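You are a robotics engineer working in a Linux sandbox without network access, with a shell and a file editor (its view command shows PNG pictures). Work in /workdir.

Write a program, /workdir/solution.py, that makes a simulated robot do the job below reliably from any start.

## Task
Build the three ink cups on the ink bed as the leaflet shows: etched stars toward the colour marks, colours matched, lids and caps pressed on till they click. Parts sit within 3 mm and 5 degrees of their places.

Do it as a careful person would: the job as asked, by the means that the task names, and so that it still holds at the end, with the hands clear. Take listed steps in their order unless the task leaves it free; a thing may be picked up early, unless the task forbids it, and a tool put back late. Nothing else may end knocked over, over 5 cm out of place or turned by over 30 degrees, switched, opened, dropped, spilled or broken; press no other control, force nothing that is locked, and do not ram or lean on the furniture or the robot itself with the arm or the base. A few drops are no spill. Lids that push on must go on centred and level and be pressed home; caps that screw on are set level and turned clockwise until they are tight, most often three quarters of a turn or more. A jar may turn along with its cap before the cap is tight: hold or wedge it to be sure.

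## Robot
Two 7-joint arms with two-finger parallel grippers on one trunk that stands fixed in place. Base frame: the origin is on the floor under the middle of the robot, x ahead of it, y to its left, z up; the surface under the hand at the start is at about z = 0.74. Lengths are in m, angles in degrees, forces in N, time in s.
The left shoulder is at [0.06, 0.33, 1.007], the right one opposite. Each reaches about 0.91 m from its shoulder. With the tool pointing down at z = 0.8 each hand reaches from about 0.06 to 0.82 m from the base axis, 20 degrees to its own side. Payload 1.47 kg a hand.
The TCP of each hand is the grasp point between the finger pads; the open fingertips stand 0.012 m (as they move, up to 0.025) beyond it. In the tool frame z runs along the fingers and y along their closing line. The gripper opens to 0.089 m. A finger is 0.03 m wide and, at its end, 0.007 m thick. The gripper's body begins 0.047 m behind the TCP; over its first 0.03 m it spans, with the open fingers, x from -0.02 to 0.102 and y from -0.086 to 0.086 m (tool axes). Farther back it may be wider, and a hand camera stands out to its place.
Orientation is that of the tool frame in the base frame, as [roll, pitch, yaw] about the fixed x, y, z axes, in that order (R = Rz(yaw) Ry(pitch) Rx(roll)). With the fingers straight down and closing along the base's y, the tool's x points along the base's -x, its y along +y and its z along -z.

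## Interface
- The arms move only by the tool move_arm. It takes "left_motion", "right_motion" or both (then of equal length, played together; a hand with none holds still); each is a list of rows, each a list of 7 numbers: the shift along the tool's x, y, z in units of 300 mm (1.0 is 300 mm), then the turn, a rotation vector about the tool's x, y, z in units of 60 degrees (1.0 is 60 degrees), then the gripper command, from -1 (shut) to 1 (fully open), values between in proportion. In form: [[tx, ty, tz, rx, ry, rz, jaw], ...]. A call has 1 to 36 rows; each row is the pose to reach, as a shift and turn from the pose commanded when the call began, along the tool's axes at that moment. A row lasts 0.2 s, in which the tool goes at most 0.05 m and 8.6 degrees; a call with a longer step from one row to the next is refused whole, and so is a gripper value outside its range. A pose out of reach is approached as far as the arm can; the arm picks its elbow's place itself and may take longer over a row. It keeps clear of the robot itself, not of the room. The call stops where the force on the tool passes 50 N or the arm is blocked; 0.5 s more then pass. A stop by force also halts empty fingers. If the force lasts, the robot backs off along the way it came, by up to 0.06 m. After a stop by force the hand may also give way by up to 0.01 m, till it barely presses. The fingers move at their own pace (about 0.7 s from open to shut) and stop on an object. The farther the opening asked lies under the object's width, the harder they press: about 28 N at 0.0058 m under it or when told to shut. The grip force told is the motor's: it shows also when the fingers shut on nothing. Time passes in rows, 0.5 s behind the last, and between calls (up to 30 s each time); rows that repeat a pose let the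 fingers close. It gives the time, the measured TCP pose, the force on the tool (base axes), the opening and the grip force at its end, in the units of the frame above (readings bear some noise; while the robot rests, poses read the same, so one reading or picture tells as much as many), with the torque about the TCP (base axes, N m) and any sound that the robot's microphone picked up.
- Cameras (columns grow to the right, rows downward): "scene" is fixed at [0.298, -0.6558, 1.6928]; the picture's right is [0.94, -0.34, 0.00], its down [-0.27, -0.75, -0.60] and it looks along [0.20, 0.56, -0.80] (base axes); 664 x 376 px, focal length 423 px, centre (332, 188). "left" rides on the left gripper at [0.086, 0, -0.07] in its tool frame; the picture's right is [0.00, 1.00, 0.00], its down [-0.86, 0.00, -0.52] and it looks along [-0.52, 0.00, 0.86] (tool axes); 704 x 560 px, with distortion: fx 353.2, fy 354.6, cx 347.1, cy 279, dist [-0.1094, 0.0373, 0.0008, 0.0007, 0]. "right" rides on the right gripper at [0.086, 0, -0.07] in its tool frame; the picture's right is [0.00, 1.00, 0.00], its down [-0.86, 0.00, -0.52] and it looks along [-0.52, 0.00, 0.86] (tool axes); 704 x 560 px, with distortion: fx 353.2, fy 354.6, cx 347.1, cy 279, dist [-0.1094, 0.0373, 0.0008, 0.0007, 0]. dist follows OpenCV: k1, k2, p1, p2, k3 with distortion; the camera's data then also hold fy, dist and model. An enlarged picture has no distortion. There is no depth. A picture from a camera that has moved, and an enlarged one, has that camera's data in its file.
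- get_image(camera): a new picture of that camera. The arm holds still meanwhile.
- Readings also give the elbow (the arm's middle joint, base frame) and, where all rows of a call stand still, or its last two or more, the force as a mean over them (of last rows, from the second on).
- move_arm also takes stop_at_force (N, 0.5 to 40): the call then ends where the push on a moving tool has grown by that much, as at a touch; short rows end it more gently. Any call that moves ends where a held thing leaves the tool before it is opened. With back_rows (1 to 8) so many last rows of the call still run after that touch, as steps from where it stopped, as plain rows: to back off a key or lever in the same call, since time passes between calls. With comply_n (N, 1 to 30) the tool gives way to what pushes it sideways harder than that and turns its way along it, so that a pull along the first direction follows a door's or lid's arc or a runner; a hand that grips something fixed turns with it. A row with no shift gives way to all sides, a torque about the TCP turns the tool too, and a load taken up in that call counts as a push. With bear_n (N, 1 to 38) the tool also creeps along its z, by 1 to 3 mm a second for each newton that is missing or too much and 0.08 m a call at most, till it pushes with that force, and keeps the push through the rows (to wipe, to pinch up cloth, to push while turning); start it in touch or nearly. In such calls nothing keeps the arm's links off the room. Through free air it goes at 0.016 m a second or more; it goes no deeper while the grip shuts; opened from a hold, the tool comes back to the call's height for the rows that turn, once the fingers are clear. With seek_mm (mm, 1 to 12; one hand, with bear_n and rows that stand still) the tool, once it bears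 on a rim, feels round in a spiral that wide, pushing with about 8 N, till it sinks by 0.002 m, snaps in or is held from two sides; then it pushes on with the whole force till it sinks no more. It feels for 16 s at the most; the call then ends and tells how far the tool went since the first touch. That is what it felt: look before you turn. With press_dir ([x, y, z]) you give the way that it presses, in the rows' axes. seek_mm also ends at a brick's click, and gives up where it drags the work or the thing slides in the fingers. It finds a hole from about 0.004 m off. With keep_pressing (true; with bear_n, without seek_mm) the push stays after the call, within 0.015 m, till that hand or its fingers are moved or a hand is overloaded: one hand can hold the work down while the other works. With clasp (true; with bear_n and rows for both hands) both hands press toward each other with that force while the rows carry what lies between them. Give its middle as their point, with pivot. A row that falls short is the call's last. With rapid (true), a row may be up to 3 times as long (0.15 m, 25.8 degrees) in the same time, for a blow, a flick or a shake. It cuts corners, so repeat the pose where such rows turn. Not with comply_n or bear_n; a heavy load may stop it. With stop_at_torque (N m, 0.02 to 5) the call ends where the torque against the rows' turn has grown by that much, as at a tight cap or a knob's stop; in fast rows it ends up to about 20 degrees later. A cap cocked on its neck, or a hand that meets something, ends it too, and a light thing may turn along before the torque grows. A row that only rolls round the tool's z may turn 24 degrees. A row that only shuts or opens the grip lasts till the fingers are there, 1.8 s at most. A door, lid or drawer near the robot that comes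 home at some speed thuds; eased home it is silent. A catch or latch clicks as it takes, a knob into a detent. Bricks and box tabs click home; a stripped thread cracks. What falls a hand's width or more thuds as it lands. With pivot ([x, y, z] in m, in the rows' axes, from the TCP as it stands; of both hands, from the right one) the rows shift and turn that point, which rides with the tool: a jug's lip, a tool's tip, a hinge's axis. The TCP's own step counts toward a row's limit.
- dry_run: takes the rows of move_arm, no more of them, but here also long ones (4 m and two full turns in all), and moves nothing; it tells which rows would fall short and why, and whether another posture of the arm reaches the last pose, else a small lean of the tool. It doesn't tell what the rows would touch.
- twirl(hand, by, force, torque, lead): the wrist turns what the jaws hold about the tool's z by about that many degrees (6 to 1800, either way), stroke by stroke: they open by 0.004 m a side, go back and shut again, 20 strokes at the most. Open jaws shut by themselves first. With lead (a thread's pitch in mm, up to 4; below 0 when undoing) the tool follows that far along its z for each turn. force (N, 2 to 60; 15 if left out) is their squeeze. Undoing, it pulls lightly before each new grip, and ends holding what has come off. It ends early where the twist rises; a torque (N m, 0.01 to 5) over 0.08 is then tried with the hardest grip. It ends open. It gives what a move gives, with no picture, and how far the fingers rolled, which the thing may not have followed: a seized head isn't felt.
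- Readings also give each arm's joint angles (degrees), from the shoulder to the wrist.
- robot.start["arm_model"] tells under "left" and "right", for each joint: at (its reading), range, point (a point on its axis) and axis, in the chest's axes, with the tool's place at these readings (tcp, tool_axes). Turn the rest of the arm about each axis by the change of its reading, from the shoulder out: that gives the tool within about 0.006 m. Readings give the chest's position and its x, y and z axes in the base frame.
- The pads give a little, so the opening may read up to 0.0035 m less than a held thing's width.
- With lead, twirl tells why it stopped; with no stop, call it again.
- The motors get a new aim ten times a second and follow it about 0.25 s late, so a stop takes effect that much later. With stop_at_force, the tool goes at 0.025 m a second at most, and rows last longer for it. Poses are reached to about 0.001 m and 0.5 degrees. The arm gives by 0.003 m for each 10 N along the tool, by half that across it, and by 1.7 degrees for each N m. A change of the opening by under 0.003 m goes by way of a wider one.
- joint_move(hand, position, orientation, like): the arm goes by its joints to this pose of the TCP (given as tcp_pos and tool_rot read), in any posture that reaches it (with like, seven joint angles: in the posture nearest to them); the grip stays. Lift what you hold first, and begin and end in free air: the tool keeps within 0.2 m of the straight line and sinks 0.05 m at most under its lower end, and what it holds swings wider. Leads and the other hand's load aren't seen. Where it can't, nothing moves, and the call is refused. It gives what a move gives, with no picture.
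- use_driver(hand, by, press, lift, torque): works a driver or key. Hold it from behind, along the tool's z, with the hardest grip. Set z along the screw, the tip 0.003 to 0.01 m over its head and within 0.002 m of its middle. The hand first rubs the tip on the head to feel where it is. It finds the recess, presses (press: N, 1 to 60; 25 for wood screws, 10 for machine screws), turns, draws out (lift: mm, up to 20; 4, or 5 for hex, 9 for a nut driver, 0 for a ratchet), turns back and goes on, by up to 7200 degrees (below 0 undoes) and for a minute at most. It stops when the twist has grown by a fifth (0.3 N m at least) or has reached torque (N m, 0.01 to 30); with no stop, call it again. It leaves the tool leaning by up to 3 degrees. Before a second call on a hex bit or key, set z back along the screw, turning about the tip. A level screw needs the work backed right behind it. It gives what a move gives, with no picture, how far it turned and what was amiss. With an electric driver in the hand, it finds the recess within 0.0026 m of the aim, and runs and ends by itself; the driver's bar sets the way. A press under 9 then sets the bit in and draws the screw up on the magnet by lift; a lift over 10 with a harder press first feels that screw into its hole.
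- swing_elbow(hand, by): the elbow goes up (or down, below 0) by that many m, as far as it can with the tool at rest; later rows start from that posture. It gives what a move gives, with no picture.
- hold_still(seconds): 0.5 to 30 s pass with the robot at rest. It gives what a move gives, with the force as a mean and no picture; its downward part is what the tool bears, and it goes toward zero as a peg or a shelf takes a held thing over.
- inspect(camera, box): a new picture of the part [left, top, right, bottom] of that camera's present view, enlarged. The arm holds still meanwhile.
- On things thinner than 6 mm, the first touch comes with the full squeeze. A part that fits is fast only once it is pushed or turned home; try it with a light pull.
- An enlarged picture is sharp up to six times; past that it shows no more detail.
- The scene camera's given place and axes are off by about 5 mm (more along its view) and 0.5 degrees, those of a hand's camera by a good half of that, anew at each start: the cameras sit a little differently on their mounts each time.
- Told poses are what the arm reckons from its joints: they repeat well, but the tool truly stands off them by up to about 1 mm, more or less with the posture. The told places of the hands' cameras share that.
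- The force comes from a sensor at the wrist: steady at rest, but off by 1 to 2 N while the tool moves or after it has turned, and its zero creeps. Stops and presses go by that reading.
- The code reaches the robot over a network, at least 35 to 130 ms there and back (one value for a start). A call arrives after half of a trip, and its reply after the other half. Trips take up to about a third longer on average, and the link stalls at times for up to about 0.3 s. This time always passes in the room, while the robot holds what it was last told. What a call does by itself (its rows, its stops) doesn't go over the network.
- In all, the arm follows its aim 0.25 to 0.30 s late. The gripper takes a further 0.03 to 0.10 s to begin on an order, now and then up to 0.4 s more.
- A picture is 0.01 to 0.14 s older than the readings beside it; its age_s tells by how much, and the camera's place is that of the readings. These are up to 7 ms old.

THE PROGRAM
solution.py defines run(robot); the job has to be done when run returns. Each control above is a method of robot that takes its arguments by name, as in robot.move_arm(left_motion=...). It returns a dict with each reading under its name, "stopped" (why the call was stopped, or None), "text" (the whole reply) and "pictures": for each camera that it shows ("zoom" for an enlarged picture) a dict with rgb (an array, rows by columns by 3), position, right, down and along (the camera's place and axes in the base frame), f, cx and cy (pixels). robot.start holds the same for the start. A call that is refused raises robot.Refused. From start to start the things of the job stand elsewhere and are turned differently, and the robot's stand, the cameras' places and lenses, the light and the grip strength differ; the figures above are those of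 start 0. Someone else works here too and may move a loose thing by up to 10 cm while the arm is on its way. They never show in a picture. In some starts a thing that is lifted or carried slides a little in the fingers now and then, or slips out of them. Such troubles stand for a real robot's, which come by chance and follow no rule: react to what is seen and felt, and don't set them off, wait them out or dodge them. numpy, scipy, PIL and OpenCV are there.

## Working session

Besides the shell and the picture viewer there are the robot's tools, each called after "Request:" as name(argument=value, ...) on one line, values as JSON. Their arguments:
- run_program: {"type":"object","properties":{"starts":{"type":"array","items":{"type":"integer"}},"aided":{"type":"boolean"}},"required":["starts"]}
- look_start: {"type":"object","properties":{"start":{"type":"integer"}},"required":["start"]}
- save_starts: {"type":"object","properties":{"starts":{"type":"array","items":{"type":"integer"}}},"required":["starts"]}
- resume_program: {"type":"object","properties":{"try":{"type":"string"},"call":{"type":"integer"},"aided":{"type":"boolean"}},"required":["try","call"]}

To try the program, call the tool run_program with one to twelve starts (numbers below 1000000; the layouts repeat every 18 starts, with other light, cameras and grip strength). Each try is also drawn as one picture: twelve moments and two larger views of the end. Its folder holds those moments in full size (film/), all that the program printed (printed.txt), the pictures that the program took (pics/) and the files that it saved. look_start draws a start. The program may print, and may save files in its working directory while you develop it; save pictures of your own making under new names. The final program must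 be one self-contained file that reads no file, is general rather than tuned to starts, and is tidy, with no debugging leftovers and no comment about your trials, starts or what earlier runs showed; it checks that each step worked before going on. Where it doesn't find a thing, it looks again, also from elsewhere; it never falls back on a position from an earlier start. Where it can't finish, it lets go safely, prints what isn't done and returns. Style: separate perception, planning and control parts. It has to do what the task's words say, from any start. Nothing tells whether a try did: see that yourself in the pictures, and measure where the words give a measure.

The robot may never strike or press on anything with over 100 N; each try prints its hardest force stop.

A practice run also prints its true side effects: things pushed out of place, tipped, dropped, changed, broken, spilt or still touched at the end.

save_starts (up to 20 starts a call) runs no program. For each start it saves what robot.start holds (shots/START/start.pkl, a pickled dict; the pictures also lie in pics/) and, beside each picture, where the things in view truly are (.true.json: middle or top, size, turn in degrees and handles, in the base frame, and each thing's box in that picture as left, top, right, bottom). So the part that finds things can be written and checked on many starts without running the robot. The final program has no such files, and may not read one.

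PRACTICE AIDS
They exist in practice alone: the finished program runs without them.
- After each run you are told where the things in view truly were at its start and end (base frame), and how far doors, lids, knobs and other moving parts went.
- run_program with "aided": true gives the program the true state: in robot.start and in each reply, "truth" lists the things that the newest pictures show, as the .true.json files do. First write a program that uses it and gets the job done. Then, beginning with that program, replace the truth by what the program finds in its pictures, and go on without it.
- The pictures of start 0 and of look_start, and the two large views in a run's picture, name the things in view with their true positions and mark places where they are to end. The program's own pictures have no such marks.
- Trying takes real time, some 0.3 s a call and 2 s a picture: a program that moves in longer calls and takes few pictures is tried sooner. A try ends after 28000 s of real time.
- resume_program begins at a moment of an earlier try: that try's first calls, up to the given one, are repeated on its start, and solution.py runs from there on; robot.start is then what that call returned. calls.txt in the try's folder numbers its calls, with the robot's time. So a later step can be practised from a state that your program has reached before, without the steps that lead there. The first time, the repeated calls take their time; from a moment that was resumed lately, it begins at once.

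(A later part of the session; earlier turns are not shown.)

Request:
run_program(starts=[166,170,171,172,173,174,175,176,177,178,179,180])

```text
start 166: the program ran to its end; ended at 794 s after 374 calls; force stops 0; side effects: none; picture: runs/057_start166/film.png
truly, at the start (base frame, m): etched plate middle [0.604, 0.379, 0.745], turned -84.0 degrees; etched plate middle [0.369, 0.308, 0.745], turned -79.0 degrees; etched plate middle [0.386, 0.15, 0.745], turned -66.0 degrees; cup frame middle [0.785, -0.166, 0.75], turned -86.0 degrees; doctor ring middle [0.594, 0.124, 0.746], turned 6.0 degrees; doctor ring middle [0.608, 0.261, 0.746], turned -150.0 degrees; doctor ring middle [0.842, 0.286, 0.746], turned -180.0 degrees; cup barrel middle [0.522, -0.053, 0.761], turned 174.0 degrees; cup barrel middle [0.829, 0.424, 0.761], turned 156.0 degrees; cup barrel middle [0.861, 0.155, 0.761], turned -149.0 degrees; magnet core middle [0.559, -0.227, 0.767], turned -8.0 degrees; magnet core middle [0.456, -0.342, 0.767], turned -10.0 degrees; magnet core middle [0.429, -0.557, 0.767], turned -112.0 degrees; cup lid middle [0.551, -0.393, 0.755], turned -86.0 degrees; cup lid middle [0.478, -0.138, 0.755], turned -91.0 degrees; cup lid middle [0.727, -0.471, 0.755], turned 166.0 degrees
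truly, at the end (base frame, m): etched plate middle [0.65, -0.099, 0.761], turned -90.0 degrees; etched plate middle [0.65, -0.012, 0.761], turned -90.0 degrees; etched plate middle [0.65, -0.188, 0.761], turned -90.0 degrees; cup frame middle [0.673, -0.1, 0.777], turned -90.0 degrees; doctor ring middle [0.669, -0.188, 0.772], turned -13.0 degrees; doctor ring middle [0.671, -0.099, 0.772], turned -167.0 degrees; doctor ring middle [0.67, -0.012, 0.772], turned -172.0 degrees; cup barrel middle [0.67, -0.012, 0.793], turned -180.0 degrees; cup barrel middle [0.672, -0.099, 0.793], turned 111.0 degrees; cup barrel middle [0.669, -0.188, 0.793], turned -166.0 degrees; magnet core middle [0.669, -0.011, 0.801], turned 13.0 degrees; cup lid middle [0.67, -0.012, 0.824], turned -46.0 degrees; cup lid middle [0.672, -0.099, 0.824], turned -94.0 degrees; cup lid middle [0.669, -0.188, 0.824], turned -176.0 degrees
Trying again: the hand was stopped on its way.
All three ink cups are built.

start 170: the program ran to its end; ended at 767 s after 382 calls; force stops 0; side effects: none; picture: runs/057_start170/film.png
truly, at the start (base frame, m): etched plate middle [0.656, 0.4, 0.745], turned -76.0 degrees; etched plate middle [0.561, 0.24, 0.745], turned 75.0 degrees; etched plate middle [0.491, 0.15, 0.745], turned -95.0 degrees; cup frame middle [0.783, -0.183, 0.75], turned -83.0 degrees; doctor ring middle [0.38, 0.111, 0.746], turned 173.0 degrees; doctor ring middle [0.489, 0.03, 0.746], turned 164.0 degrees; doctor ring middle [0.45, 0.427, 0.746], turned 112.0 degrees; cup barrel middle [0.443, 0.338, 0.761], turned -38.0 degrees; cup barrel middle [0.793, 0.327, 0.761], turned 25.0 degrees; cup barrel middle [0.79, 0.221, 0.761], turned 172.0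 degrees; magnet core middle [0.366, -0.387, 0.767], turned -14.0 degrees; magnet core middle [0.551, -0.056, 0.767], turned -51.0 degrees; magnet core middle [0.539, -0.482, 0.767], turned 47.0 degrees; cup lid middle [0.659, -0.445, 0.755], turned 136.0 degrees; cup lid middle [0.562, -0.363, 0.755], turned 112.0 degrees; cup lid middle [0.399, -0.251, 0.755], turned 112.0 degrees
truly, at the end (base frame, m): etched plate middle [0.65, -0.099, 0.761], turned -90.0 degrees; etched plate middle [0.65, -0.012, 0.761], turned -90.0 degrees; etched plate middle [0.65, -0.188, 0.761], turned -90.0 degrees; cup frame middle [0.673, -0.099, 0.777], turned -90.0 degrees; doctor ring middle [0.67, -0.1, 0.772], turned 125.0 degrees; doctor ring middle [0.671, -0.187, 0.772], turned 139.0 degrees; doctor ring middle [0.67, -0.012, 0.772], turned 83.0 degrees; cup barrel middle [0.67, -0.012, 0.793], turned -15.0 degrees; cup barrel middle [0.67, -0.1, 0.793], turned -15.0 degrees; cup barrel middle [0.671, -0.187, 0.793], turned 141.0 degrees; magnet core middle [0.671, -0.012, 0.801], turned -62.0 degrees; cup lid middle [0.67, -0.012, 0.824], turned 165.0 degrees; cup lid middle [0.67, -0.1, 0.824], turned 140.0 degrees; cup lid middle [0.671, -0.187, 0.824], turned 109.0 degrees; filler cap middle [0.67, -0.1, 0.841], turned -106.0 degrees; filler cap middle [0.671, -0.187, 0.841], turned 130.0 degrees
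All three ink cups are built.

start 171: the program ran to its end; ended at 781 s after 390 calls; force stops 0; side effects: none; picture: runs/057_start171/film.png
truly, at the start (base frame, m): etched plate middle [0.479, 0.33, 0.745], turned -113.0 degrees; etched plate middle [0.581, 0.217, 0.745], turned 79.0 degrees; etched plate middle [0.86, 0.215, 0.745], turned -142.0 degrees; cup frame middle [0.807, -0.066, 0.75], turned -101.0 degrees; doctor ring middle [0.512, -0.039, 0.746], turned 88.0 degrees; doctor ring middle [0.755, 0.213, 0.746], turned 80.0 degrees; doctor ring middle [0.692, 0.083, 0.746], turned 120.0 degrees; cup barrel middle [0.603, 0.346, 0.761], turned 121.0 degrees; cup barrel middle [0.696, 0.365, 0.761], turned 67.0 degrees; cup barrel middle [0.355, 0.183, 0.761], turned 129.0 degrees; magnet core middle [0.728, -0.445, 0.767], turned 152.0 degrees; magnet core middle [0.461, -0.58, 0.767], turned -5.0 degrees; magnet core middle [0.539, -0.374, 0.767], turned 83.0 degrees; cup lid middle [0.839, -0.297, 0.755], turned 66.0 degrees; cup lid middle [0.682, -0.315, 0.755], turned -180.0 degrees; cup lid middle [0.447, -0.186, 0.755], turned 178.0 degrees
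truly, at the end (base frame, m): etched plate middle [0.65, -0.099, 0.761], turned -90.0 degrees; etched plate middle [0.65, -0.187, 0.761], turned -90.0 degrees; etched plate middle [0.65, -0.012, 0.761], turned -90.0 degrees; cup frame middle [0.673, -0.1, 0.777], turned -90.0 degrees; doctor ring middle [0.669, -0.187, 0.772], turned 75.0 degrees; doctor ring middle [0.669, -0.1, 0.772], turned 68.0 degrees; doctor ring middle [0.669, -0.012, 0.772], turned -141.0 degrees; cup barrel middle [0.669, -0.012, 0.793], turned 92.0 degrees; cup barrel middle [0.669, -0.1, 0.793], turned 35.0 degrees; cup barrel middle [0.669, -0.187, 0.793], turned 97.0 degrees; cup lid middle [0.669, -0.012, 0.824], turned 93.0 degrees; cup lid middle [0.669, -0.1, 0.824], turned -117.0 degrees; cup lid middle [0.669, -0.187, 0.824], turned 167.0 degrees; filler cap middle [0.669, -0.012, 0.841], turned -146.0 degrees; filler cap middle [0.669, -0.187, 0.841], turned -61.0 degrees; filler cap middle [0.669, -0.1, 0.841], turned -68.0 degrees
All three ink cups are built.

start 172: the program ran to its end; ended at 873 s after 412 calls; force stops 0; side effects: none; picture: runs/057_start172/film.png
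truly, at the start (base frame, m): etched plate middle [0.598, 0.485, 0.745], turned -120.0 degrees; etched plate middle [0.485, 0.36, 0.745], turned -143.0 degrees; etched plate middle [0.514, -0.053, 0.745], turned 63.0 degrees; cup frame middle [0.829, -0.033, 0.75], turned -83.0 degrees; doctor ring middle [0.461, 0.045, 0.746], turned 71.0 degrees; doctor ring middle [0.544, 0.146, 0.746], turned 120.0 degrees; doctor ring middle [0.641, 0.307, 0.746], turned -149.0 degrees; cup barrel middle [0.715, 0.209, 0.761], turned 48.0 degrees; cup barrel middle [0.715, 0.469, 0.761], turned 78.0 degrees; cup barrel middle [0.793, 0.296, 0.761], turned -96.0 degrees; magnet core middle [0.675, -0.246, 0.767], turned 176.0 degrees; magnet core middle [0.565, -0.26, 0.767], turned -110.0 degrees; magnet core middle [0.722, -0.508, 0.767], turned 21.0 degrees; cup lid middle [0.642, -0.427, 0.755], turned 89.0 degrees; cup lid middle [0.919, -0.271, 0.755], turned 18.0 degrees; cup lid middle [0.805, -0.247, 0.755], turned 19.0 degrees
truly, at the end (base frame, m): etched plate middle [0.65, 0.088, 0.761], turned -90.0 degrees; etched plate middle [0.65, 0.001, 0.761], turned -90.0 degrees; etched plate middle [0.65, -0.088, 0.761], turned -90.0 degrees; cup frame middle [0.673, 0.0, 0.777], turned -90.0 degrees; doctor ring middle [0.67, -0.088, 0.772], turned 50.0 degrees; doctor ring middle [0.67, 0.0, 0.772], turned 140.0 degrees; doctor ring middle [0.671, 0.089, 0.772], turned -151.0 degrees; cup barrel middle [0.671, 0.089, 0.793], turned 46.0 degrees; cup barrel middle [0.671, 0.001, 0.793], turned 27.0 degrees; cup barrel middle [0.67, -0.089, 0.793], turned -130.0 degrees; magnet core middle [0.671, 0.001, 0.801], turned -90.0 degrees; cup lid middle [0.671, 0.089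, 0.824], turned 145.0 degrees; cup lid middle [0.671, 0.001, 0.824], turned 32.0 degrees; cup lid middle [0.67, -0.089, 0.824], turned 30.0 degrees; filler cap middle [0.67, -0.089, 0.841], turned -95.0 degrees; filler cap middle [0.671, 0.089, 0.841], turned -6.0 degrees
Trying again: the fingers did not shut on the plate.
Trying again: the cap sits badly in the fingers.
All three ink cups are built.

start 173: the program ran to its end; ended at 843 s after 381 calls; force stops 0; side effects: none; picture: runs/057_start173/film.png
truly, at the start (base frame, m): etched plate middle [0.767, 0.485, 0.745], turned 49.0 degrees; etched plate middle [0.889, 0.271, 0.745], turned -81.0 degrees; etched plate middle [0.464, 0.163, 0.745], turned 65.0 degrees; cup frame middle [0.787, -0.078, 0.75], turned -80.0 degrees; doctor ring middle [0.754, 0.17, 0.746], turned 2.0 degrees; doctor ring middle [0.434, 0.33, 0.746], turned -43.0 degrees; doctor ring middle [0.625, 0.451, 0.746], turned 50.0 degrees; cup barrel middle [0.572, 0.284, 0.761], turned -44.0 degrees; cup barrel middle [0.664, 0.307, 0.761], turned 159.0 degrees; cup barrel middle [0.456, 0.497, 0.761], turned -92.0 degrees; magnet core middle [0.751, -0.498, 0.767], turned 112.0 degrees; magnet core middle [0.752, -0.286, 0.767], turned 172.0 degrees; magnet core middle [0.582, -0.471, 0.767], turned 134.0 degrees; cup lid middle [0.423, -0.208, 0.755], turned 70.0 degrees; cup lid middle [0.561, -0.188, 0.755], turned 99.0 degrees; cup lid middle [0.798, -0.36, 0.755], turned -82.0 degrees
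truly, at the end (base frame, m): etched plate middle [0.651, 0.0, 0.761], turned -90.0 degrees; etched plate middle [0.65, 0.089, 0.761], turned -90.0 degrees; etched plate middle [0.65, -0.088, 0.761], turned -90.0 degrees; cup frame middle [0.673, 0.0, 0.777], turned -90.0 degrees; doctor ring middle [0.671, -0.089, 0.772], turned -8.0 degrees; doctor ring middle [0.669, -0.001, 0.772], turned -37.0 degrees; doctor ring middle [0.669, 0.088, 0.772], turned 33.0 degrees; cup barrel middle [0.669, 0.088, 0.793], turned -56.0 degrees; cup barrel middle [0.67, 0.0, 0.793], turned 144.0 degrees; cup barrel middle [0.671, -0.088, 0.793], turned -145.0 degrees; magnet core middle [0.669, 0.0, 0.801], turned -173.0 degrees; cup lid middle [0.669, 0.088, 0.824], turned 147.0 degrees; cup lid middle [0.67, 0.0, 0.824], turned 105.0 degrees; cup lid middle [0.671, -0.088, 0.824], turned -63.0 degrees; filler cap middle [0.669, 0.088, 0.841], turned 77.0 degrees; filler cap middle [0.67, 0.0, 0.841], turned -68.0 degrees
Trying again: the cap slipped out of the fingers.
Trying again: the fingers did not shut on the cap.
All three ink cups are built.

start 174: the program ran to its end; ended at 749 s after 364 calls; force stops 0; side effects: none; picture: runs/057_start174/film.png
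truly, at the start (base frame, m): etched plate middle [0.542, 0.345, 0.745], turned -117.0 degrees; etched plate middle [0.48, 0.071, 0.745], turned 56.0 degrees; etched plate middle [0.44, 0.245, 0.745], turned -90.0 degrees; cup frame middle [0.816, -0.024, 0.75], turned -93.0 degrees; doctor ring middle [0.528, -0.109, 0.746], turned -1.0 degrees; doctor ring middle [0.476, 0.513, 0.746], turned 19.0 degrees; doctor ring middle [0.715, 0.289, 0.746], turned 34.0 degrees; cup barrel middle [0.764, 0.366, 0.761], turned 4.0 degrees; cup barrel middle [0.702, 0.47, 0.761], turned -47.0 degrees; cup barrel middle [0.609, 0.199, 0.761], turned -31.0 degrees; magnet core middle [0.499, -0.27, 0.767], turned 84.0 degrees; magnet core middle [0.439, -0.098, 0.767], turned -29.0 degrees; magnet core middle [0.657, -0.311, 0.767], turned 2.0 degrees; cup lid middle [0.61, -0.441, 0.755], turned -148.0 degrees; cup lid middle [0.703, -0.227, 0.755], turned 79.0 degrees; cup lid middle [0.786, -0.465, 0.755], turned -178.0 degrees
truly, at the end (base frame, m): etched plate middle [0.65, 0.089, 0.761], turned -90.0 degrees; etched plate middle [0.65, -0.088, 0.761], turned -90.0 degrees; etched plate middle [0.65, 0.0, 0.761], turned -90.0 degrees; cup frame middle [0.673, 0.0, 0.777], turned -90.0 degrees; doctor ring middle [0.671, -0.088, 0.772], turned -14.0 degrees; doctor ring middle [0.67, 0.087, 0.772], turned -18.0 degrees; doctor ring middle [0.669, 0.001, 0.772], turned 35.0 degrees; cup barrel middle [0.67, 0.088, 0.793], turned -18.0 degrees; cup barrel middle [0.67, 0.0, 0.793], turned -87.0 degrees; cup barrel middle [0.671, -0.088, 0.793], turned -51.0 degrees; magnet core middle [0.67, 0.0, 0.801], turned 31.0 degrees; cup lid middle [0.67, 0.088, 0.824],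 turned -105.0 degrees; cup lid middle [0.67, 0.0, 0.824], turned 102.0 degrees; cup lid middle [0.671, -0.088, 0.824], turned -149.0 degrees; filler cap middle [0.671, -0.088, 0.841], turned -36.0 degrees; filler cap middle [0.67, 0.0, 0.841], turned -54.0 degrees
All three ink cups are built.

start 175: the program ran to its end; ended at 757 s after 378 calls; force stops 0; side effects: none; picture: runs/057_start175/film.png
truly, at the start (base frame, m): etched plate middle [0.451, 0.377, 0.745], turned 164.0 degrees; etched plate middle [0.63, 0.329, 0.745], turned 109.0 degrees; etched plate middle [0.501, 0.142, 0.745], turned -86.0 degrees; cup frame middle [0.78, 0.018, 0.75], turned -97.0 degrees; doctor ring middle [0.653, 0.222, 0.746], turned 9.0 degrees; doctor ring middle [0.511, -0.038, 0.746], turned 177.0 degrees; doctor ring middle [0.566, 0.498, 0.746], turned -176.0 degrees; cup barrel middle [0.755, 0.225, 0.761], turned 166.0 degrees; cup barrel middle [0.774, 0.307, 0.761], turned 76.0 degrees; cup barrel middle [0.758, 0.445, 0.761], turned 35.0 degrees; magnet core middle [0.642, -0.284, 0.767], turned 82.0 degrees; magnet core middle [0.793, -0.3, 0.767], turned -68.0 degrees; magnet core middle [0.669, -0.378, 0.767], turned 173.0 degrees; cup lid middle [0.783, -0.408, 0.755], turned 68.0 degrees; cup lid middle [0.429, -0.043, 0.755], turned 42.0 degrees; cup lid middle [0.818, -0.212, 0.755], turned 98.0 degrees
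truly, at the end (base frame, m): etched plate middle [0.65, 0.001, 0.761], turned -90.0 degrees; etched plate middle [0.65, 0.088, 0.761], turned -90.0 degrees; etched plate middle [0.65, -0.088, 0.761], turned -90.0 degrees; cup frame middle [0.672, 0.001, 0.777], turned -90.0 degrees; doctor ring middle [0.669, 0.0, 0.772], turned 74.0 degrees; doctor ring middle [0.669, -0.088, 0.772], turned 155.0 degrees; doctor ring middle [0.67, 0.088, 0.772], turned 144.0 degrees; cup barrel middle [0.67, 0.088, 0.793], turned 150.0 degrees; cup barrel middle [0.669, 0.0, 0.793], turned 51.0 degrees; cup barrel middle [0.669, -0.087, 0.793], turned -9.0 degrees; magnet core middle [0.67, 0.0, 0.801], turned -33.0 degrees; magnet core middle [0.669, -0.087, 0.801], turned -169.0 degrees; cup lid middle [0.67, 0.088, 0.824], turned 100.0 degrees; cup lid middle [0.669, 0.0, 0.824], turned 60.0 degrees; cup lid middle [0.669, -0.087, 0.824], turned 123.0 degrees; filler cap middle [0.669, 0.0, 0.841], turned -124.0 degrees
Trying again: the blue barrel slipped out of the fingers.
Trying again: the core slipped out of the fingers.
All three ink cups are built.

start 176: the program ran to its end; ended at 719 s after 347 calls; force stops 0; side effects: none; picture: runs/057_start176/film.png
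truly, at the start (base frame, m): etched plate middle [0.461, 0.446, 0.745], turned -109.0 degrees; etched plate middle [0.555, 0.269, 0.745], turned 4.0 degrees; etched plate middle [0.504, -0.015, 0.745], turned 157.0 degrees; cup frame middle [0.773, 0.004, 0.75], turned -96.0 degrees; doctor ring middle [0.455, 0.119, 0.746], turned -36.0 degrees; doctor ring middle [0.677, 0.339, 0.746], turned 77.0 degrees; doctor ring middle [0.747, 0.502, 0.746], turned 70.0 degrees; cup barrel middle [0.821, 0.377, 0.761], turned -73.0 degrees; cup barrel middle [0.772, 0.232, 0.761], turned 54.0 degrees; cup barrel middle [0.374, 0.289, 0.761], turned 15.0 degrees; magnet core middle [0.447, -0.428, 0.767], turned 133.0 degrees; magnet core middle [0.394, -0.207, 0.767], turned 38.0 degrees; magnet core middle [0.471, -0.13, 0.767], turned -142.0 degrees; cup lid middle [0.547, -0.287, 0.755], turned -38.0 degrees; cup lid middle [0.584, -0.433, 0.755], turned -116.0 degrees; cup lid middle [0.659, -0.257, 0.755], turned -32.0 degrees
truly, at the end (base frame, m): etched plate middle [0.65, 0.089, 0.761], turned -90.0 degrees; etched plate middle [0.65, 0.0, 0.761], turned -90.0 degrees; etched plate middle [0.65, -0.087, 0.761], turned -90.0 degrees; cup frame middle [0.672, 0.001, 0.777], turned -90.0 degrees; doctor ring middle [0.669, -0.088, 0.772], turned -77.0 degrees; doctor ring middle [0.669, 0.0, 0.772], turned 86.0 degrees; doctor ring middle [0.669, 0.088, 0.772], turned 54.0 degrees; cup barrel middle [0.67, 0.089, 0.793], turned -100.0 degrees; cup barrel middle [0.67, 0.001, 0.793], turned 43.0 degrees; cup barrel middle [0.67, -0.088, 0.793], turned -132.0 degrees; magnet core middle [0.67, 0.001, 0.801], turned 52.0 degrees; magnet core middle [0.67, 0.089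, 0.801], turned -109.0 degrees; cup lid middle [0.67, 0.089, 0.824], turned -12.0 degrees; cup lid middle [0.67, 0.001, 0.824], turned -70.0 degrees; cup lid middle [0.67, -0.088, 0.824], turned -19.0 degrees; filler cap middle [0.67, 0.001, 0.841], turned -99.0 degrees
All three ink cups are built.

start 177: the program ran to its end; ended at 910 s after 440 calls; force stops 0; side effects: none; picture: runs/057_start177/film.png
truly, at the start (base frame, m): etched plate middle [0.47, 0.139, 0.745], turned 170.0 degrees; etched plate middle [0.636, 0.085, 0.745], turned -26.0 degrees; etched plate middle [0.491, -0.053, 0.745], turned -9.0 degrees; cup frame middle [0.78, -0.106, 0.75], turned -99.0 degrees; doctor ring middle [0.535, -0.281, 0.746], turned -170.0 degrees; doctor ring middle [0.879, 0.188, 0.746], turned 167.0 degrees; doctor ring middle [0.771, 0.132, 0.746], turned -3.0 degrees; cup barrel middle [0.638, 0.304, 0.761], turned -90.0 degrees; cup barrel middle [0.736, 0.359, 0.761], turned -49.0 degrees; cup barrel middle [0.744, 0.221, 0.761], turned 24.0 degrees; magnet core middle [0.627, -0.542, 0.767], turned 40.0 degrees; magnet core middle [0.418, -0.317, 0.767], turned -57.0 degrees; magnet core middle [0.505, -0.387, 0.767], turned 1.0 degrees; cup lid middle [0.816, -0.42, 0.755], turned -50.0 degrees; cup lid middle [0.558, -0.727, 0.755], turned 117.0 degrees; cup lid middle [0.414, -0.443, 0.755], turned -168.0 degrees
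truly, at the end (base frame, m): etched plate middle [0.65, -0.112, 0.761], turned -90.0 degrees; etched plate middle [0.65, -0.2, 0.761], turned -90.0 degrees; etched plate middle [0.65, -0.288, 0.761], turned -90.0 degrees; cup frame middle [0.673, -0.2, 0.777], turned -90.0 degrees; doctor ring middle [0.669, -0.288, 0.772], turned 149.0 degrees; doctor ring middle [0.669, -0.112, 0.772], turned 174.0 degrees; doctor ring middle [0.669, -0.2, 0.772], turned -42.0 degrees; cup barrel middle [0.669, -0.112, 0.793], turned -121.0 degrees; cup barrel middle [0.669, -0.2, 0.793], turned -88.0 degrees; cup barrel middle [0.67, -0.288, 0.793], turned -29.0 degrees; magnet core middle [0.67, -0.2, 0.801], turned -47.0 degrees; cup lid middle [0.669, -0.112, 0.824], turned -26.0 degrees; cup lid middle [0.669, -0.2, 0.824], turned 172.0 degrees; cup lid middle [0.67, -0.288, 0.824], turned -149.0 degrees; filler cap middle [0.669, -0.112, 0.841], turned 137.0 degrees; filler cap middle [0.669, -0.2, 0.841], turned -100.0 degrees
Trying again: the plate slipped out of the fingers.
Trying again: the fingers did not shut on the ring.
Trying again: the core slipped out of the fingers.
All three ink cups are built.

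start 178: the program ran to its end; ended at 722 s after 356 calls; force stops 0; side effects: none; picture: runs/057_start178/film.png
truly, at the start (base frame, m): etched plate middle [0.612, 0.277, 0.745], turned -88.0 degrees; etched plate middle [0.682, 0.158, 0.745], turned 92.0 degrees; etched plate middle [0.467, -0.092, 0.745], turned -19.0 degrees; cup frame middle [0.8, -0.115, 0.75], turned -93.0 degrees; doctor ring middle [0.753, 0.402, 0.746], turned 47.0 degrees; doctor ring middle [0.793, 0.232, 0.746], turned 90.0 degrees; doctor ring middle [0.585, 0.088, 0.746], turned 104.0 degrees; cup barrel middle [0.447, 0.078, 0.761], turned -18.0 degrees; cup barrel middle [0.606, 0.41, 0.761], turned 95.0 degrees; cup barrel middle [0.804, 0.116, 0.761], turned 68.0 degrees; magnet core middle [0.435, -0.551, 0.767], turned -159.0 degrees; magnet core middle [0.881, -0.407, 0.767], turned -60.0 degrees; magnet core middle [0.737, -0.378, 0.767], turned -165.0 degrees; cup lid middle [0.664, -0.572, 0.755], turned 138.0 degrees; cup lid middle [0.361, -0.228, 0.755], turned 9.0 degrees; cup lid middle [0.644, -0.345, 0.755], turned 130.0 degrees
truly, at the end (base frame, m): etched plate middle [0.65, -0.099, 0.761], turned -90.0 degrees; etched plate middle [0.65, -0.012, 0.761], turned -91.0 degrees; etched plate middle [0.65, -0.188, 0.761], turned -90.0 degrees; cup frame middle [0.673, -0.099, 0.777], turned -90.0 degrees; doctor ring middle [0.669, -0.012, 0.772], turned 36.0 degrees; doctor ring middle [0.67, -0.1, 0.772], turned 79.0 degrees; doctor ring middle [0.67, -0.187, 0.772], turned -1.0 degrees; cup barrel middle [0.67, -0.012, 0.793], turned -36.0 degrees; cup barrel middle [0.671, -0.1, 0.793], turned 58.0 degrees; cup barrel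 middle [0.67, -0.188, 0.793], turned 42.0 degrees; cup lid middle [0.67, -0.012, 0.824], turned -162.0 degrees; cup lid middle [0.671, -0.1, 0.824], turned 17.0 degrees; cup lid middle [0.67, -0.188, 0.824], turned 132.0 degrees; filler cap middle [0.671, -0.1, 0.841], turned -52.0 degrees; filler cap middle [0.67, -0.012, 0.841], turned 17.0 degrees
All three ink cups are built.

start 179: the program ran to its end; ended at 721 s after 356 calls; force stops 0; side effects: none; picture: runs/057_start179/film.png
truly, at the start (base frame, m): etched plate middle [0.511, 0.368, 0.745], turned -4.0 degrees; etched plate middle [0.529, 0.55, 0.745], turned -75.0 degrees; etched plate middle [0.373, 0.074, 0.745], turned 1.0 degrees; cup frame middle [0.772, -0.019, 0.75], turned -83.0 degrees; doctor ring middle [0.713, 0.37, 0.746], turned 100.0 degrees; doctor ring middle [0.726, 0.181, 0.746], turned -90.0 degrees; doctor ring middle [0.727, 0.282, 0.746], turned -167.0 degrees; cup barrel middle [0.734, 0.476, 0.761], turned 25.0 degrees; cup barrel middle [0.874, 0.246, 0.761], turned -146.0 degrees; cup barrel middle [0.58, 0.206, 0.761], turned -80.0 degrees; magnet core middle [0.546, -0.228, 0.767], turned 36.0 degrees; magnet core middle [0.692, -0.379, 0.767], turned -167.0 degrees; magnet core middle [0.459, -0.109, 0.767], turned 30.0 degrees; cup lid middle [0.842, -0.441, 0.755], turned 50.0 degrees; cup lid middle [0.517, 0.018, 0.755], turned -126.0 degrees; cup lid middle [0.742, -0.292, 0.755], turned -37.0 degrees
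truly, at the end (base frame, m): etched plate middle [0.65, 0.088, 0.761], turned -90.0 degrees; etched plate middle [0.65, 0.001, 0.761], turned -90.0 degrees; etched plate middle [0.65, -0.088, 0.761], turned -90.0 degrees; cup frame middle [0.672, 0.0, 0.777], turned -90.0 degrees; doctor ring middle [0.669, 0.088, 0.772], turned 91.0 degrees; doctor ring middle [0.669, -0.088, 0.772], turned -136.0 degrees; doctor ring middle [0.669, -0.001, 0.772], turned -149.0 degrees; cup barrel middle [0.668, 0.088, 0.793], turned -6.0 degrees; cup barrel middle [0.669, -0.001, 0.793], turned -166.0 degrees; cup barrel middle [0.669, -0.088, 0.793], turned -107.0 degrees; magnet core middle [0.669, 0.0, 0.801], turned 61.0 degrees; cup lid middle [0.668, 0.088, 0.824], turned 90.0 degrees; cup lid middle [0.669, -0.001, 0.824], turned -118.0 degrees; cup lid middle [0.669, -0.088, 0.824], turned -12.0 degrees; filler cap middle [0.669, -0.001, 0.841], turned -124.0 degrees; filler cap middle [0.668, 0.088, 0.841], turned -43.0 degrees
Trying again: the fingers did not shut on the plate.
All three ink cups are built.

start 180: the program ran to its end; ended at 772 s after 364 calls; force stops 0; side effects: none; picture: runs/057_start180/film.png
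truly, at the start (base frame, m): etched plate middle [0.513, 0.463, 0.745], turned 113.0 degrees; etched plate middle [0.483, 0.337, 0.745], turned 61.0 degrees; etched plate middle [0.438, 0.101, 0.745], turned -124.0 degrees; cup frame middle [0.797, -0.165, 0.75], turned 90.0 degrees; doctor ring middle [0.83, 0.184, 0.746], turned -160.0 degrees; doctor ring middle [0.917, 0.402, 0.746], turned 39.0 degrees; doctor ring middle [0.774, 0.279, 0.746], turned 115.0 degrees; cup barrel middle [0.766, 0.071, 0.761], turned -151.0 degrees; cup barrel middle [0.559, 0.205, 0.761], turned 109.0 degrees; cup barrel middle [0.629, 0.289, 0.761], turned 113.0 degrees; magnet core middle [0.429, -0.125, 0.767], turned 79.0 degrees; magnet core middle [0.554, 0.059, 0.767], turned -145.0 degrees; magnet core middle [0.368, -0.271, 0.767], turned -131.0 degrees; cup lid middle [0.491, -0.248, 0.755], turned -110.0 degrees; cup lid middle [0.704, -0.474, 0.755], turned -33.0 degrees; cup lid middle [0.596, -0.386, 0.755], turned 125.0 degrees
truly, at the end (base frame, m): etched plate middle [0.65, 0.088, 0.761], turned -90.0 degrees; etched plate middle [0.65, 0.0, 0.761], turned -90.0 degrees; etched plate middle [0.65, -0.088, 0.761], turned -90.0 degrees; cup frame middle [0.673, 0.001, 0.777], turned -90.0 degrees; doctor ring middle [0.67, 0.0, 0.772], turned -154.0 degrees; doctor ring middle [0.67, 0.089, 0.772], turned 58.0 degrees; doctor ring middle [0.669, -0.087, 0.772], turned 110.0 degrees; cup barrel middle [0.67, 0.089, 0.793], turned -154.0 degrees; cup barrel middle [0.67, 0.0, 0.793], turned 100.0 degrees; cup barrel middle [0.669, -0.087, 0.793], turned 88.0 degrees; magnet core middle [0.669, 0.0, 0.801], turned 73.0 degrees; cup lid middle [0.67, 0.089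, 0.824], turned -88.0 degrees; cup lid middle [0.67, 0.0, 0.824], turned 11.0 degrees; cup lid middle [0.669, -0.087, 0.824], turned 161.0 degrees; filler cap middle [0.67, 0.0, 0.841], turned -93.0 degrees; filler cap middle [0.67, 0.089, 0.841], turned 36.0 degrees
Trying again: the fingers met something over the frame.
All three ink cups are built.
```

```bash
cd /workdir; cat dev/ends.py; python3 dev/ends.py 057; ls runs/057_start170 runs/057_start170/film; cat runs/057_start170/printed.txt | head
```

```text
import cv2,glob,sys,numpy as np
runs=sorted(glob.glob('/workdir/runs/%s_*'%sys.argv[1])); A=[];B=[]
for r in runs:
    e=cv2.imread(sorted(glob.glob(r+'/film/*.png'))[-1])[20:380,160:600].copy(); cv2.putText(e,r[-8:],(5,20),0,0.7,(0,255,255),2); A.append(e)
    p=cv2.imread(sorted(glob.glob(r+'/pics/*t.png'))[-1])[60:520,70:640]; p=cv2.resize(p,(500,404),interpolation=cv2.INTER_AREA); cv2.putText(p,r[-8:],(5,20),0,0.7,(0,255,255),2); B.append(p)
def m(L,n): 
    L=L+[0*L[0]]*(-len(L)%n); return np.vstack([np.hstack(L[i:i+n]) for i in range(0,len(L),n)])
cv2.imwrite('/tmp/a.png',m(A,4)); cv2.imwrite('/tmp/b.png',m(B,4))
runs/057_start170:
calls.txt
film
film.png
pics
printed.txt
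solution.py

runs/057_start170/film:
00_0s.png
01_25s.png
02_60s.png
03_89s.png
04_128s.png
05_164s.png
06_235s.png
07_300s.png
08_379s.png
09_480s.png
10_639s.png
11_767s.png
All three ink cups are built.
```

View /tmp/a.png

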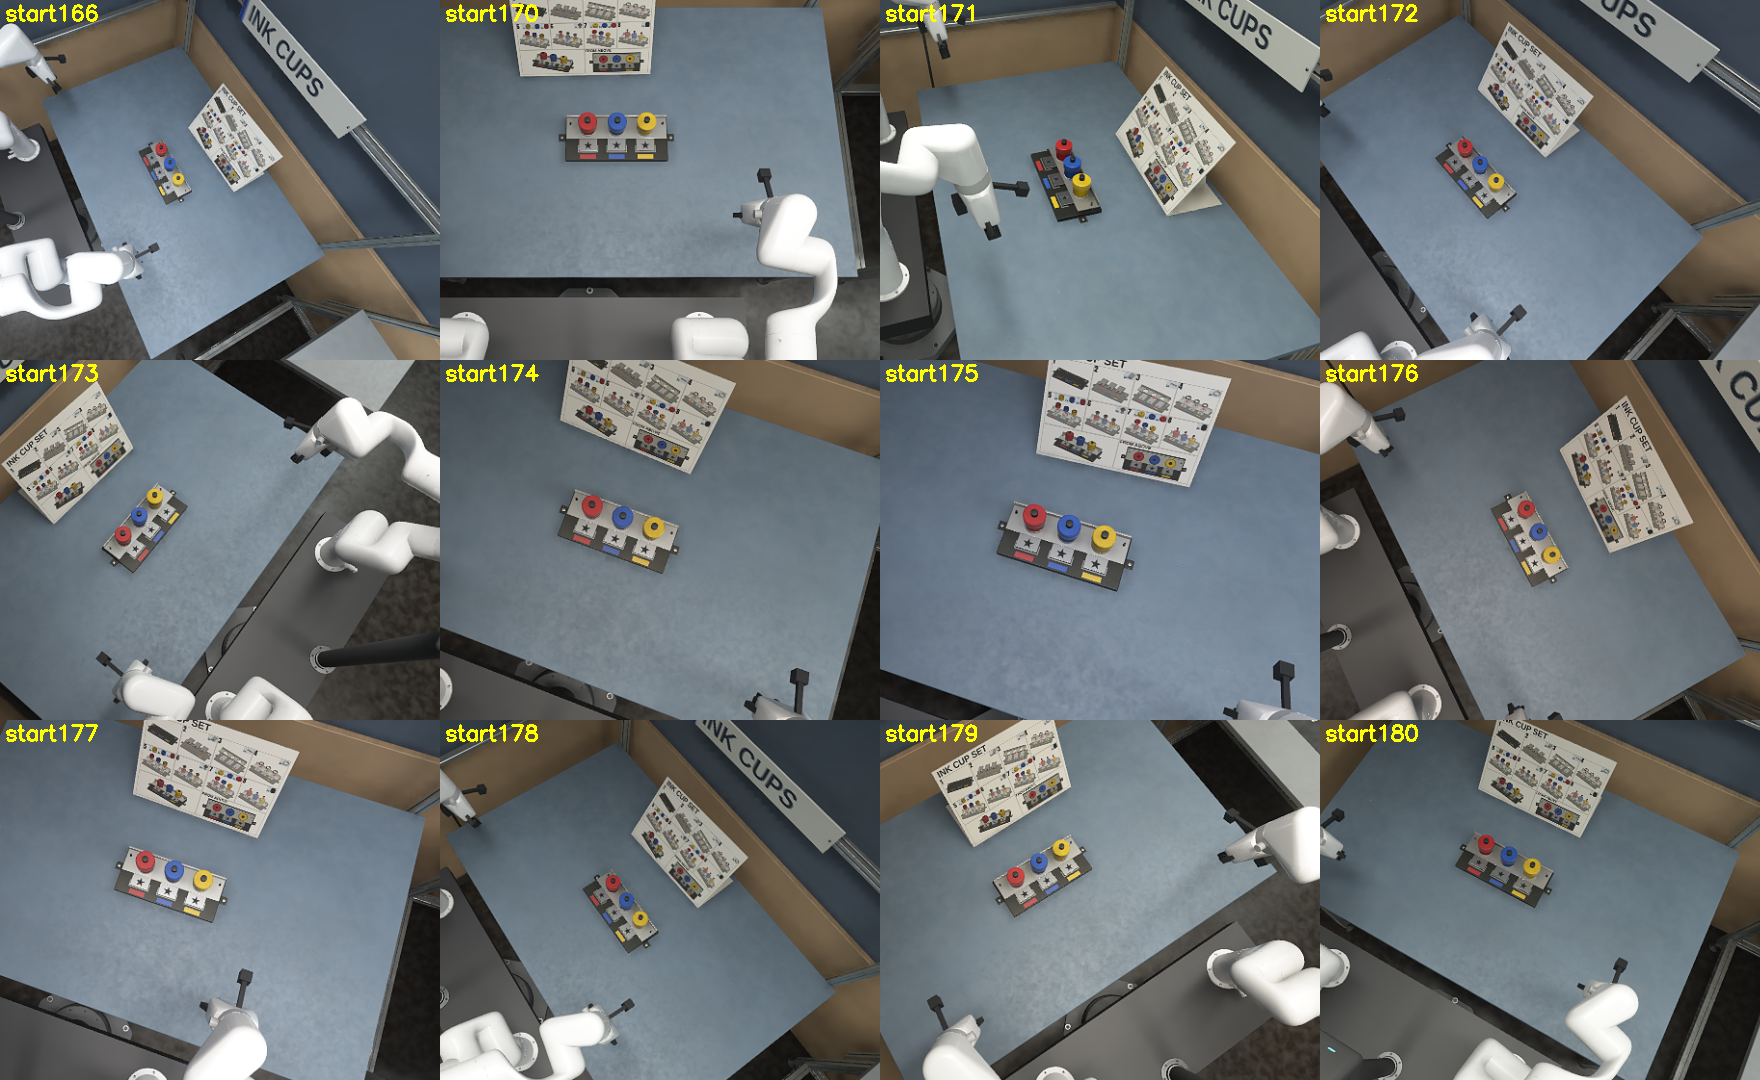

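View /tmp/b.png

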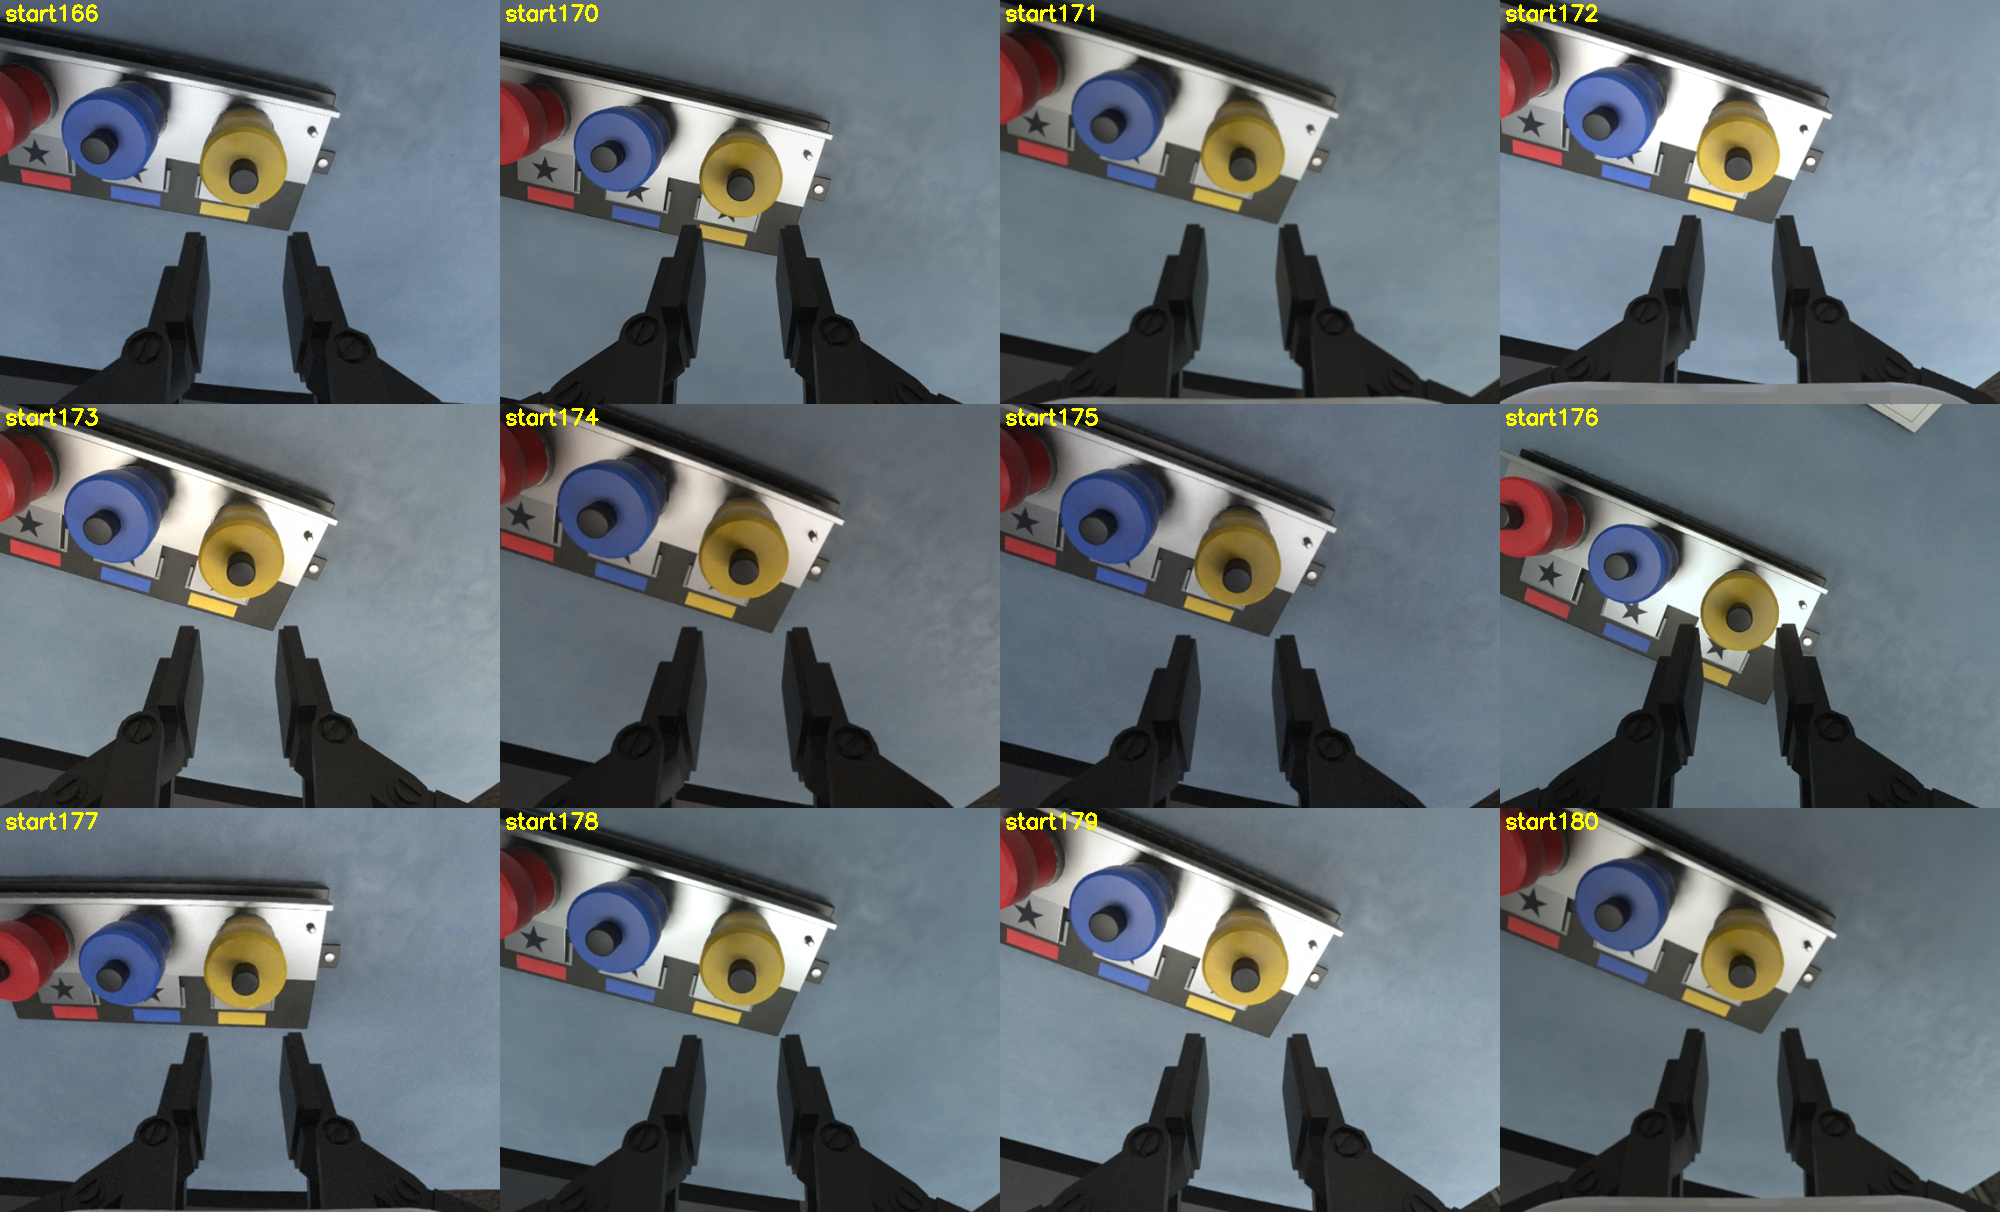

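```bash
cd /workdir; cmp solution.py runs/057_start180/solution.py && echo "final file = tested file"; sed -n 1,6p runs/057_start170/calls.txt | cut -c1-220; for r in runs/057_*; do echo $r $(grep -ciE 'click|snap' $r/calls.txt) $(grep -ci 'thud' $r/calls.txt); done; echo; grep -nE "open\(|imread|imwrite|pickle|np\.load|np\.save|truth|import os|import sys|TODO|debug|start [0-9]|run [0-9]" solution.py; grep -n "print(" solution.py; grep -nE "^import|^from" solution.py; sed -n 1,22p solution.py
```

```text
final file = tested file
1 5.4 s move_arm
2 10.9 s move_arm
3 12.4 s joint_move
4 12.5 s get_image
5 15.4 s joint_move
6 15.5 s get_image
runs/057_start166 0 0
runs/057_start170 0 0
runs/057_start171 0 0
runs/057_start172 0 0
runs/057_start173 0 0
runs/057_start174 0 0
runs/057_start175 0 0
runs/057_start176 0 0
runs/057_start177 0 0
runs/057_start178 0 0
runs/057_start179 0 0
runs/057_start180 0 0

2387:            print(f'Trying again: {trouble}.')
2425:            print(f'Stopped: {reason}.')
2427:    print('Not done: ' + ', '.join(undone) + '.' if undone else 'All three ink cups are built.')
9:from contextlib import suppress
10:from copy import copy
11:from dataclasses import dataclass, replace
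12:from functools import cached_property, lru_cache
13:from itertools import product
15:import cv2
16:import numpy as np
17:from scipy.spatial import ConvexHull
18:from scipy.spatial.transform import Rotation
"""Builds the three ink cups on the ink bed, in the order of the leaflet.

The file has four parts: models of the things, the steps and the hand, perception,
planning and control. Lengths are in mm and angles in degrees throughout.
A thing's pose is a 4 x 4 matrix. A hand's pose is a "stance":
[x, y, z, azimuth, lean, roll], where the azimuth is the side on which the
hand's camera stands and a positive lean tips the fingers toward that side.
"""
from contextlib import suppress
from copy import copy
from dataclasses import dataclass, replace
from functools import cached_property, lru_cache
from itertools import product

import cv2
import numpy as np
from scipy.spatial import ConvexHull
from scipy.spatial.transform import Rotation

# ============================================================================
# Geometry
# ============================================================================
```

```bash
cd /workdir; grep -nE '#' solution.py | grep -v '=====' | cut -c1-170 | sed -n 1,200p
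```

```text
21:# Geometry
100:# Models of the things, of the leaflet's steps and of the hand
179:    outline: np.ndarray        # level edges that stand out from above
180:    details: np.ndarray        # its other edges
181:    skin: np.ndarray           # points that show its colour
182:    walls: tuple = ()          # round walls as (radius, from z, to z)
316:STEADY_TILTS = {PLATE: 60, FRAME: 0, RING: 35, BARREL: 18, CORE: 12, LID: 32, CAP: 24}  # it falls back on its foot
318:END_GRIPS = {RING: (13, 10), BARREL: (43, 4), CORE: (54, -5), LID: (23, 12), CAP: (15, -3)}  # width, tips from the axis
389:    station: int                # None for the frame, which spans all three
392:    catch: float                # how much too high the part stands when it has missed its seat
393:    lead: float                 # from how high above its seat it can touch something
488:# Perception
491:CLEAR = 0.38    # the share of its edges that must show for a thing to count as seen
492:SURE = 0.55     # and for a search to end
493:FAINT = 0.24    # and for the last search, when no other has found it
532:        self.told_mount = mount         # its pose in the tool's frame, as the robot tells it
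533:        self.mount = mount              # and as it was found to be
534:        self.offset = np.zeros(3)       # how far the hand stands off its told places, in the base frame
535:        self.shift = np.zeros(3)        # and further in its own frame
536:        self.swivel = np.eye(4)         # how it is turned against them
537:        self.tint = np.zeros(2)         # the chroma that the table has in it
538:        self.brightness = 100.0         # and the table's brightness
794:    if 20 < slant_of(thing.pose) < 160:     # flanks get less light than tops
968:        self.unseen = unseen            # things that may lie hidden under it
969:        self.bar = bar                  # the share of its edges that must show
1012:        if thing.shape is PLATE and slant_of(thing.pose) > 90:      # too flat and heavy to turn over in a fall
1067:    if thing.shape in (BARREL, CORE, LID):      # the others, seen from the side, look too much like what is behind
1144:        self.seated = {(BED, None): bed}        # by shape and station
1145:        self.stayed = set()                     # things that seemed to be gone and were not
1242:            found.pose = found.reversed()       # their ends look alike
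1256:# Planning
1259:PLAY = 12.0     # how much wider than a thing the fingers open round it
1286:    entry: np.ndarray           # the tool in the thing's frame as the fingers shut
1287:    hold: np.ndarray            # and once the thing has lined up with the pads
1290:    sink: float = 0.0           # how much deeper the fingers feel for something to rest on
1291:    spread: float = 3.0         # by how much more than the width the shut fingers may stand open
1373:    SHORTEST, EASY, LONGEST = 215.0, 615.0, 640.0      # from the shoulder to the wrist's joint
1374:    TWIST = 170.0                                      # of the azimuth against the arm's heading
1534:    step: Step = None           # the step that it does; without one the thing is left on the table
1555:    ELBOW_ROOM = 300.0          # between a working hand and a parked one
1556:    HIGH = 940.0                # where a hand can swing about freely
1560:        self.blind = blind      # hands whose cameras show nothing
1561:        self.failed = []        # hands and tool poses at which something went wrong
1563:    # Room
1602:    # Carries
1748:    # Pulls
1772:    # Routes
1793:        rise = 40 if load is not None and load.shape is FRAME else 85       # the frame hides the pins from any height
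1875:# Control
1901:        self.aim = self.told            # the told stance that the robot was last sent to
1902:        self.is_cramped = False         # whether its joints have kept it from a stance
1903:        self.opening = FULL_OPENING     # what the fingers were last told
1904:        self.load = None                # what they hold, with its pose in the tool's frame
1905:        self.least_width = 0.0          # below which they have lost it
1906:        self.dropped = None             # what has slipped out of them, with its pose where that was
2035:    TRIES = 20                  # carries that may go by without a step done
2040:        self.working = None     # the arm that is not parked
2041:        self.carry = None       # the carry that was begun last
2042:        self.botched = set()    # steps whose part felt as if it were home and was not
2044:    # Moving about
2095:    # Finding things
2205:    # Handling parts
2243:        self.planner.failed.append((arm.hand, carry.pick))      # till it has worked
```

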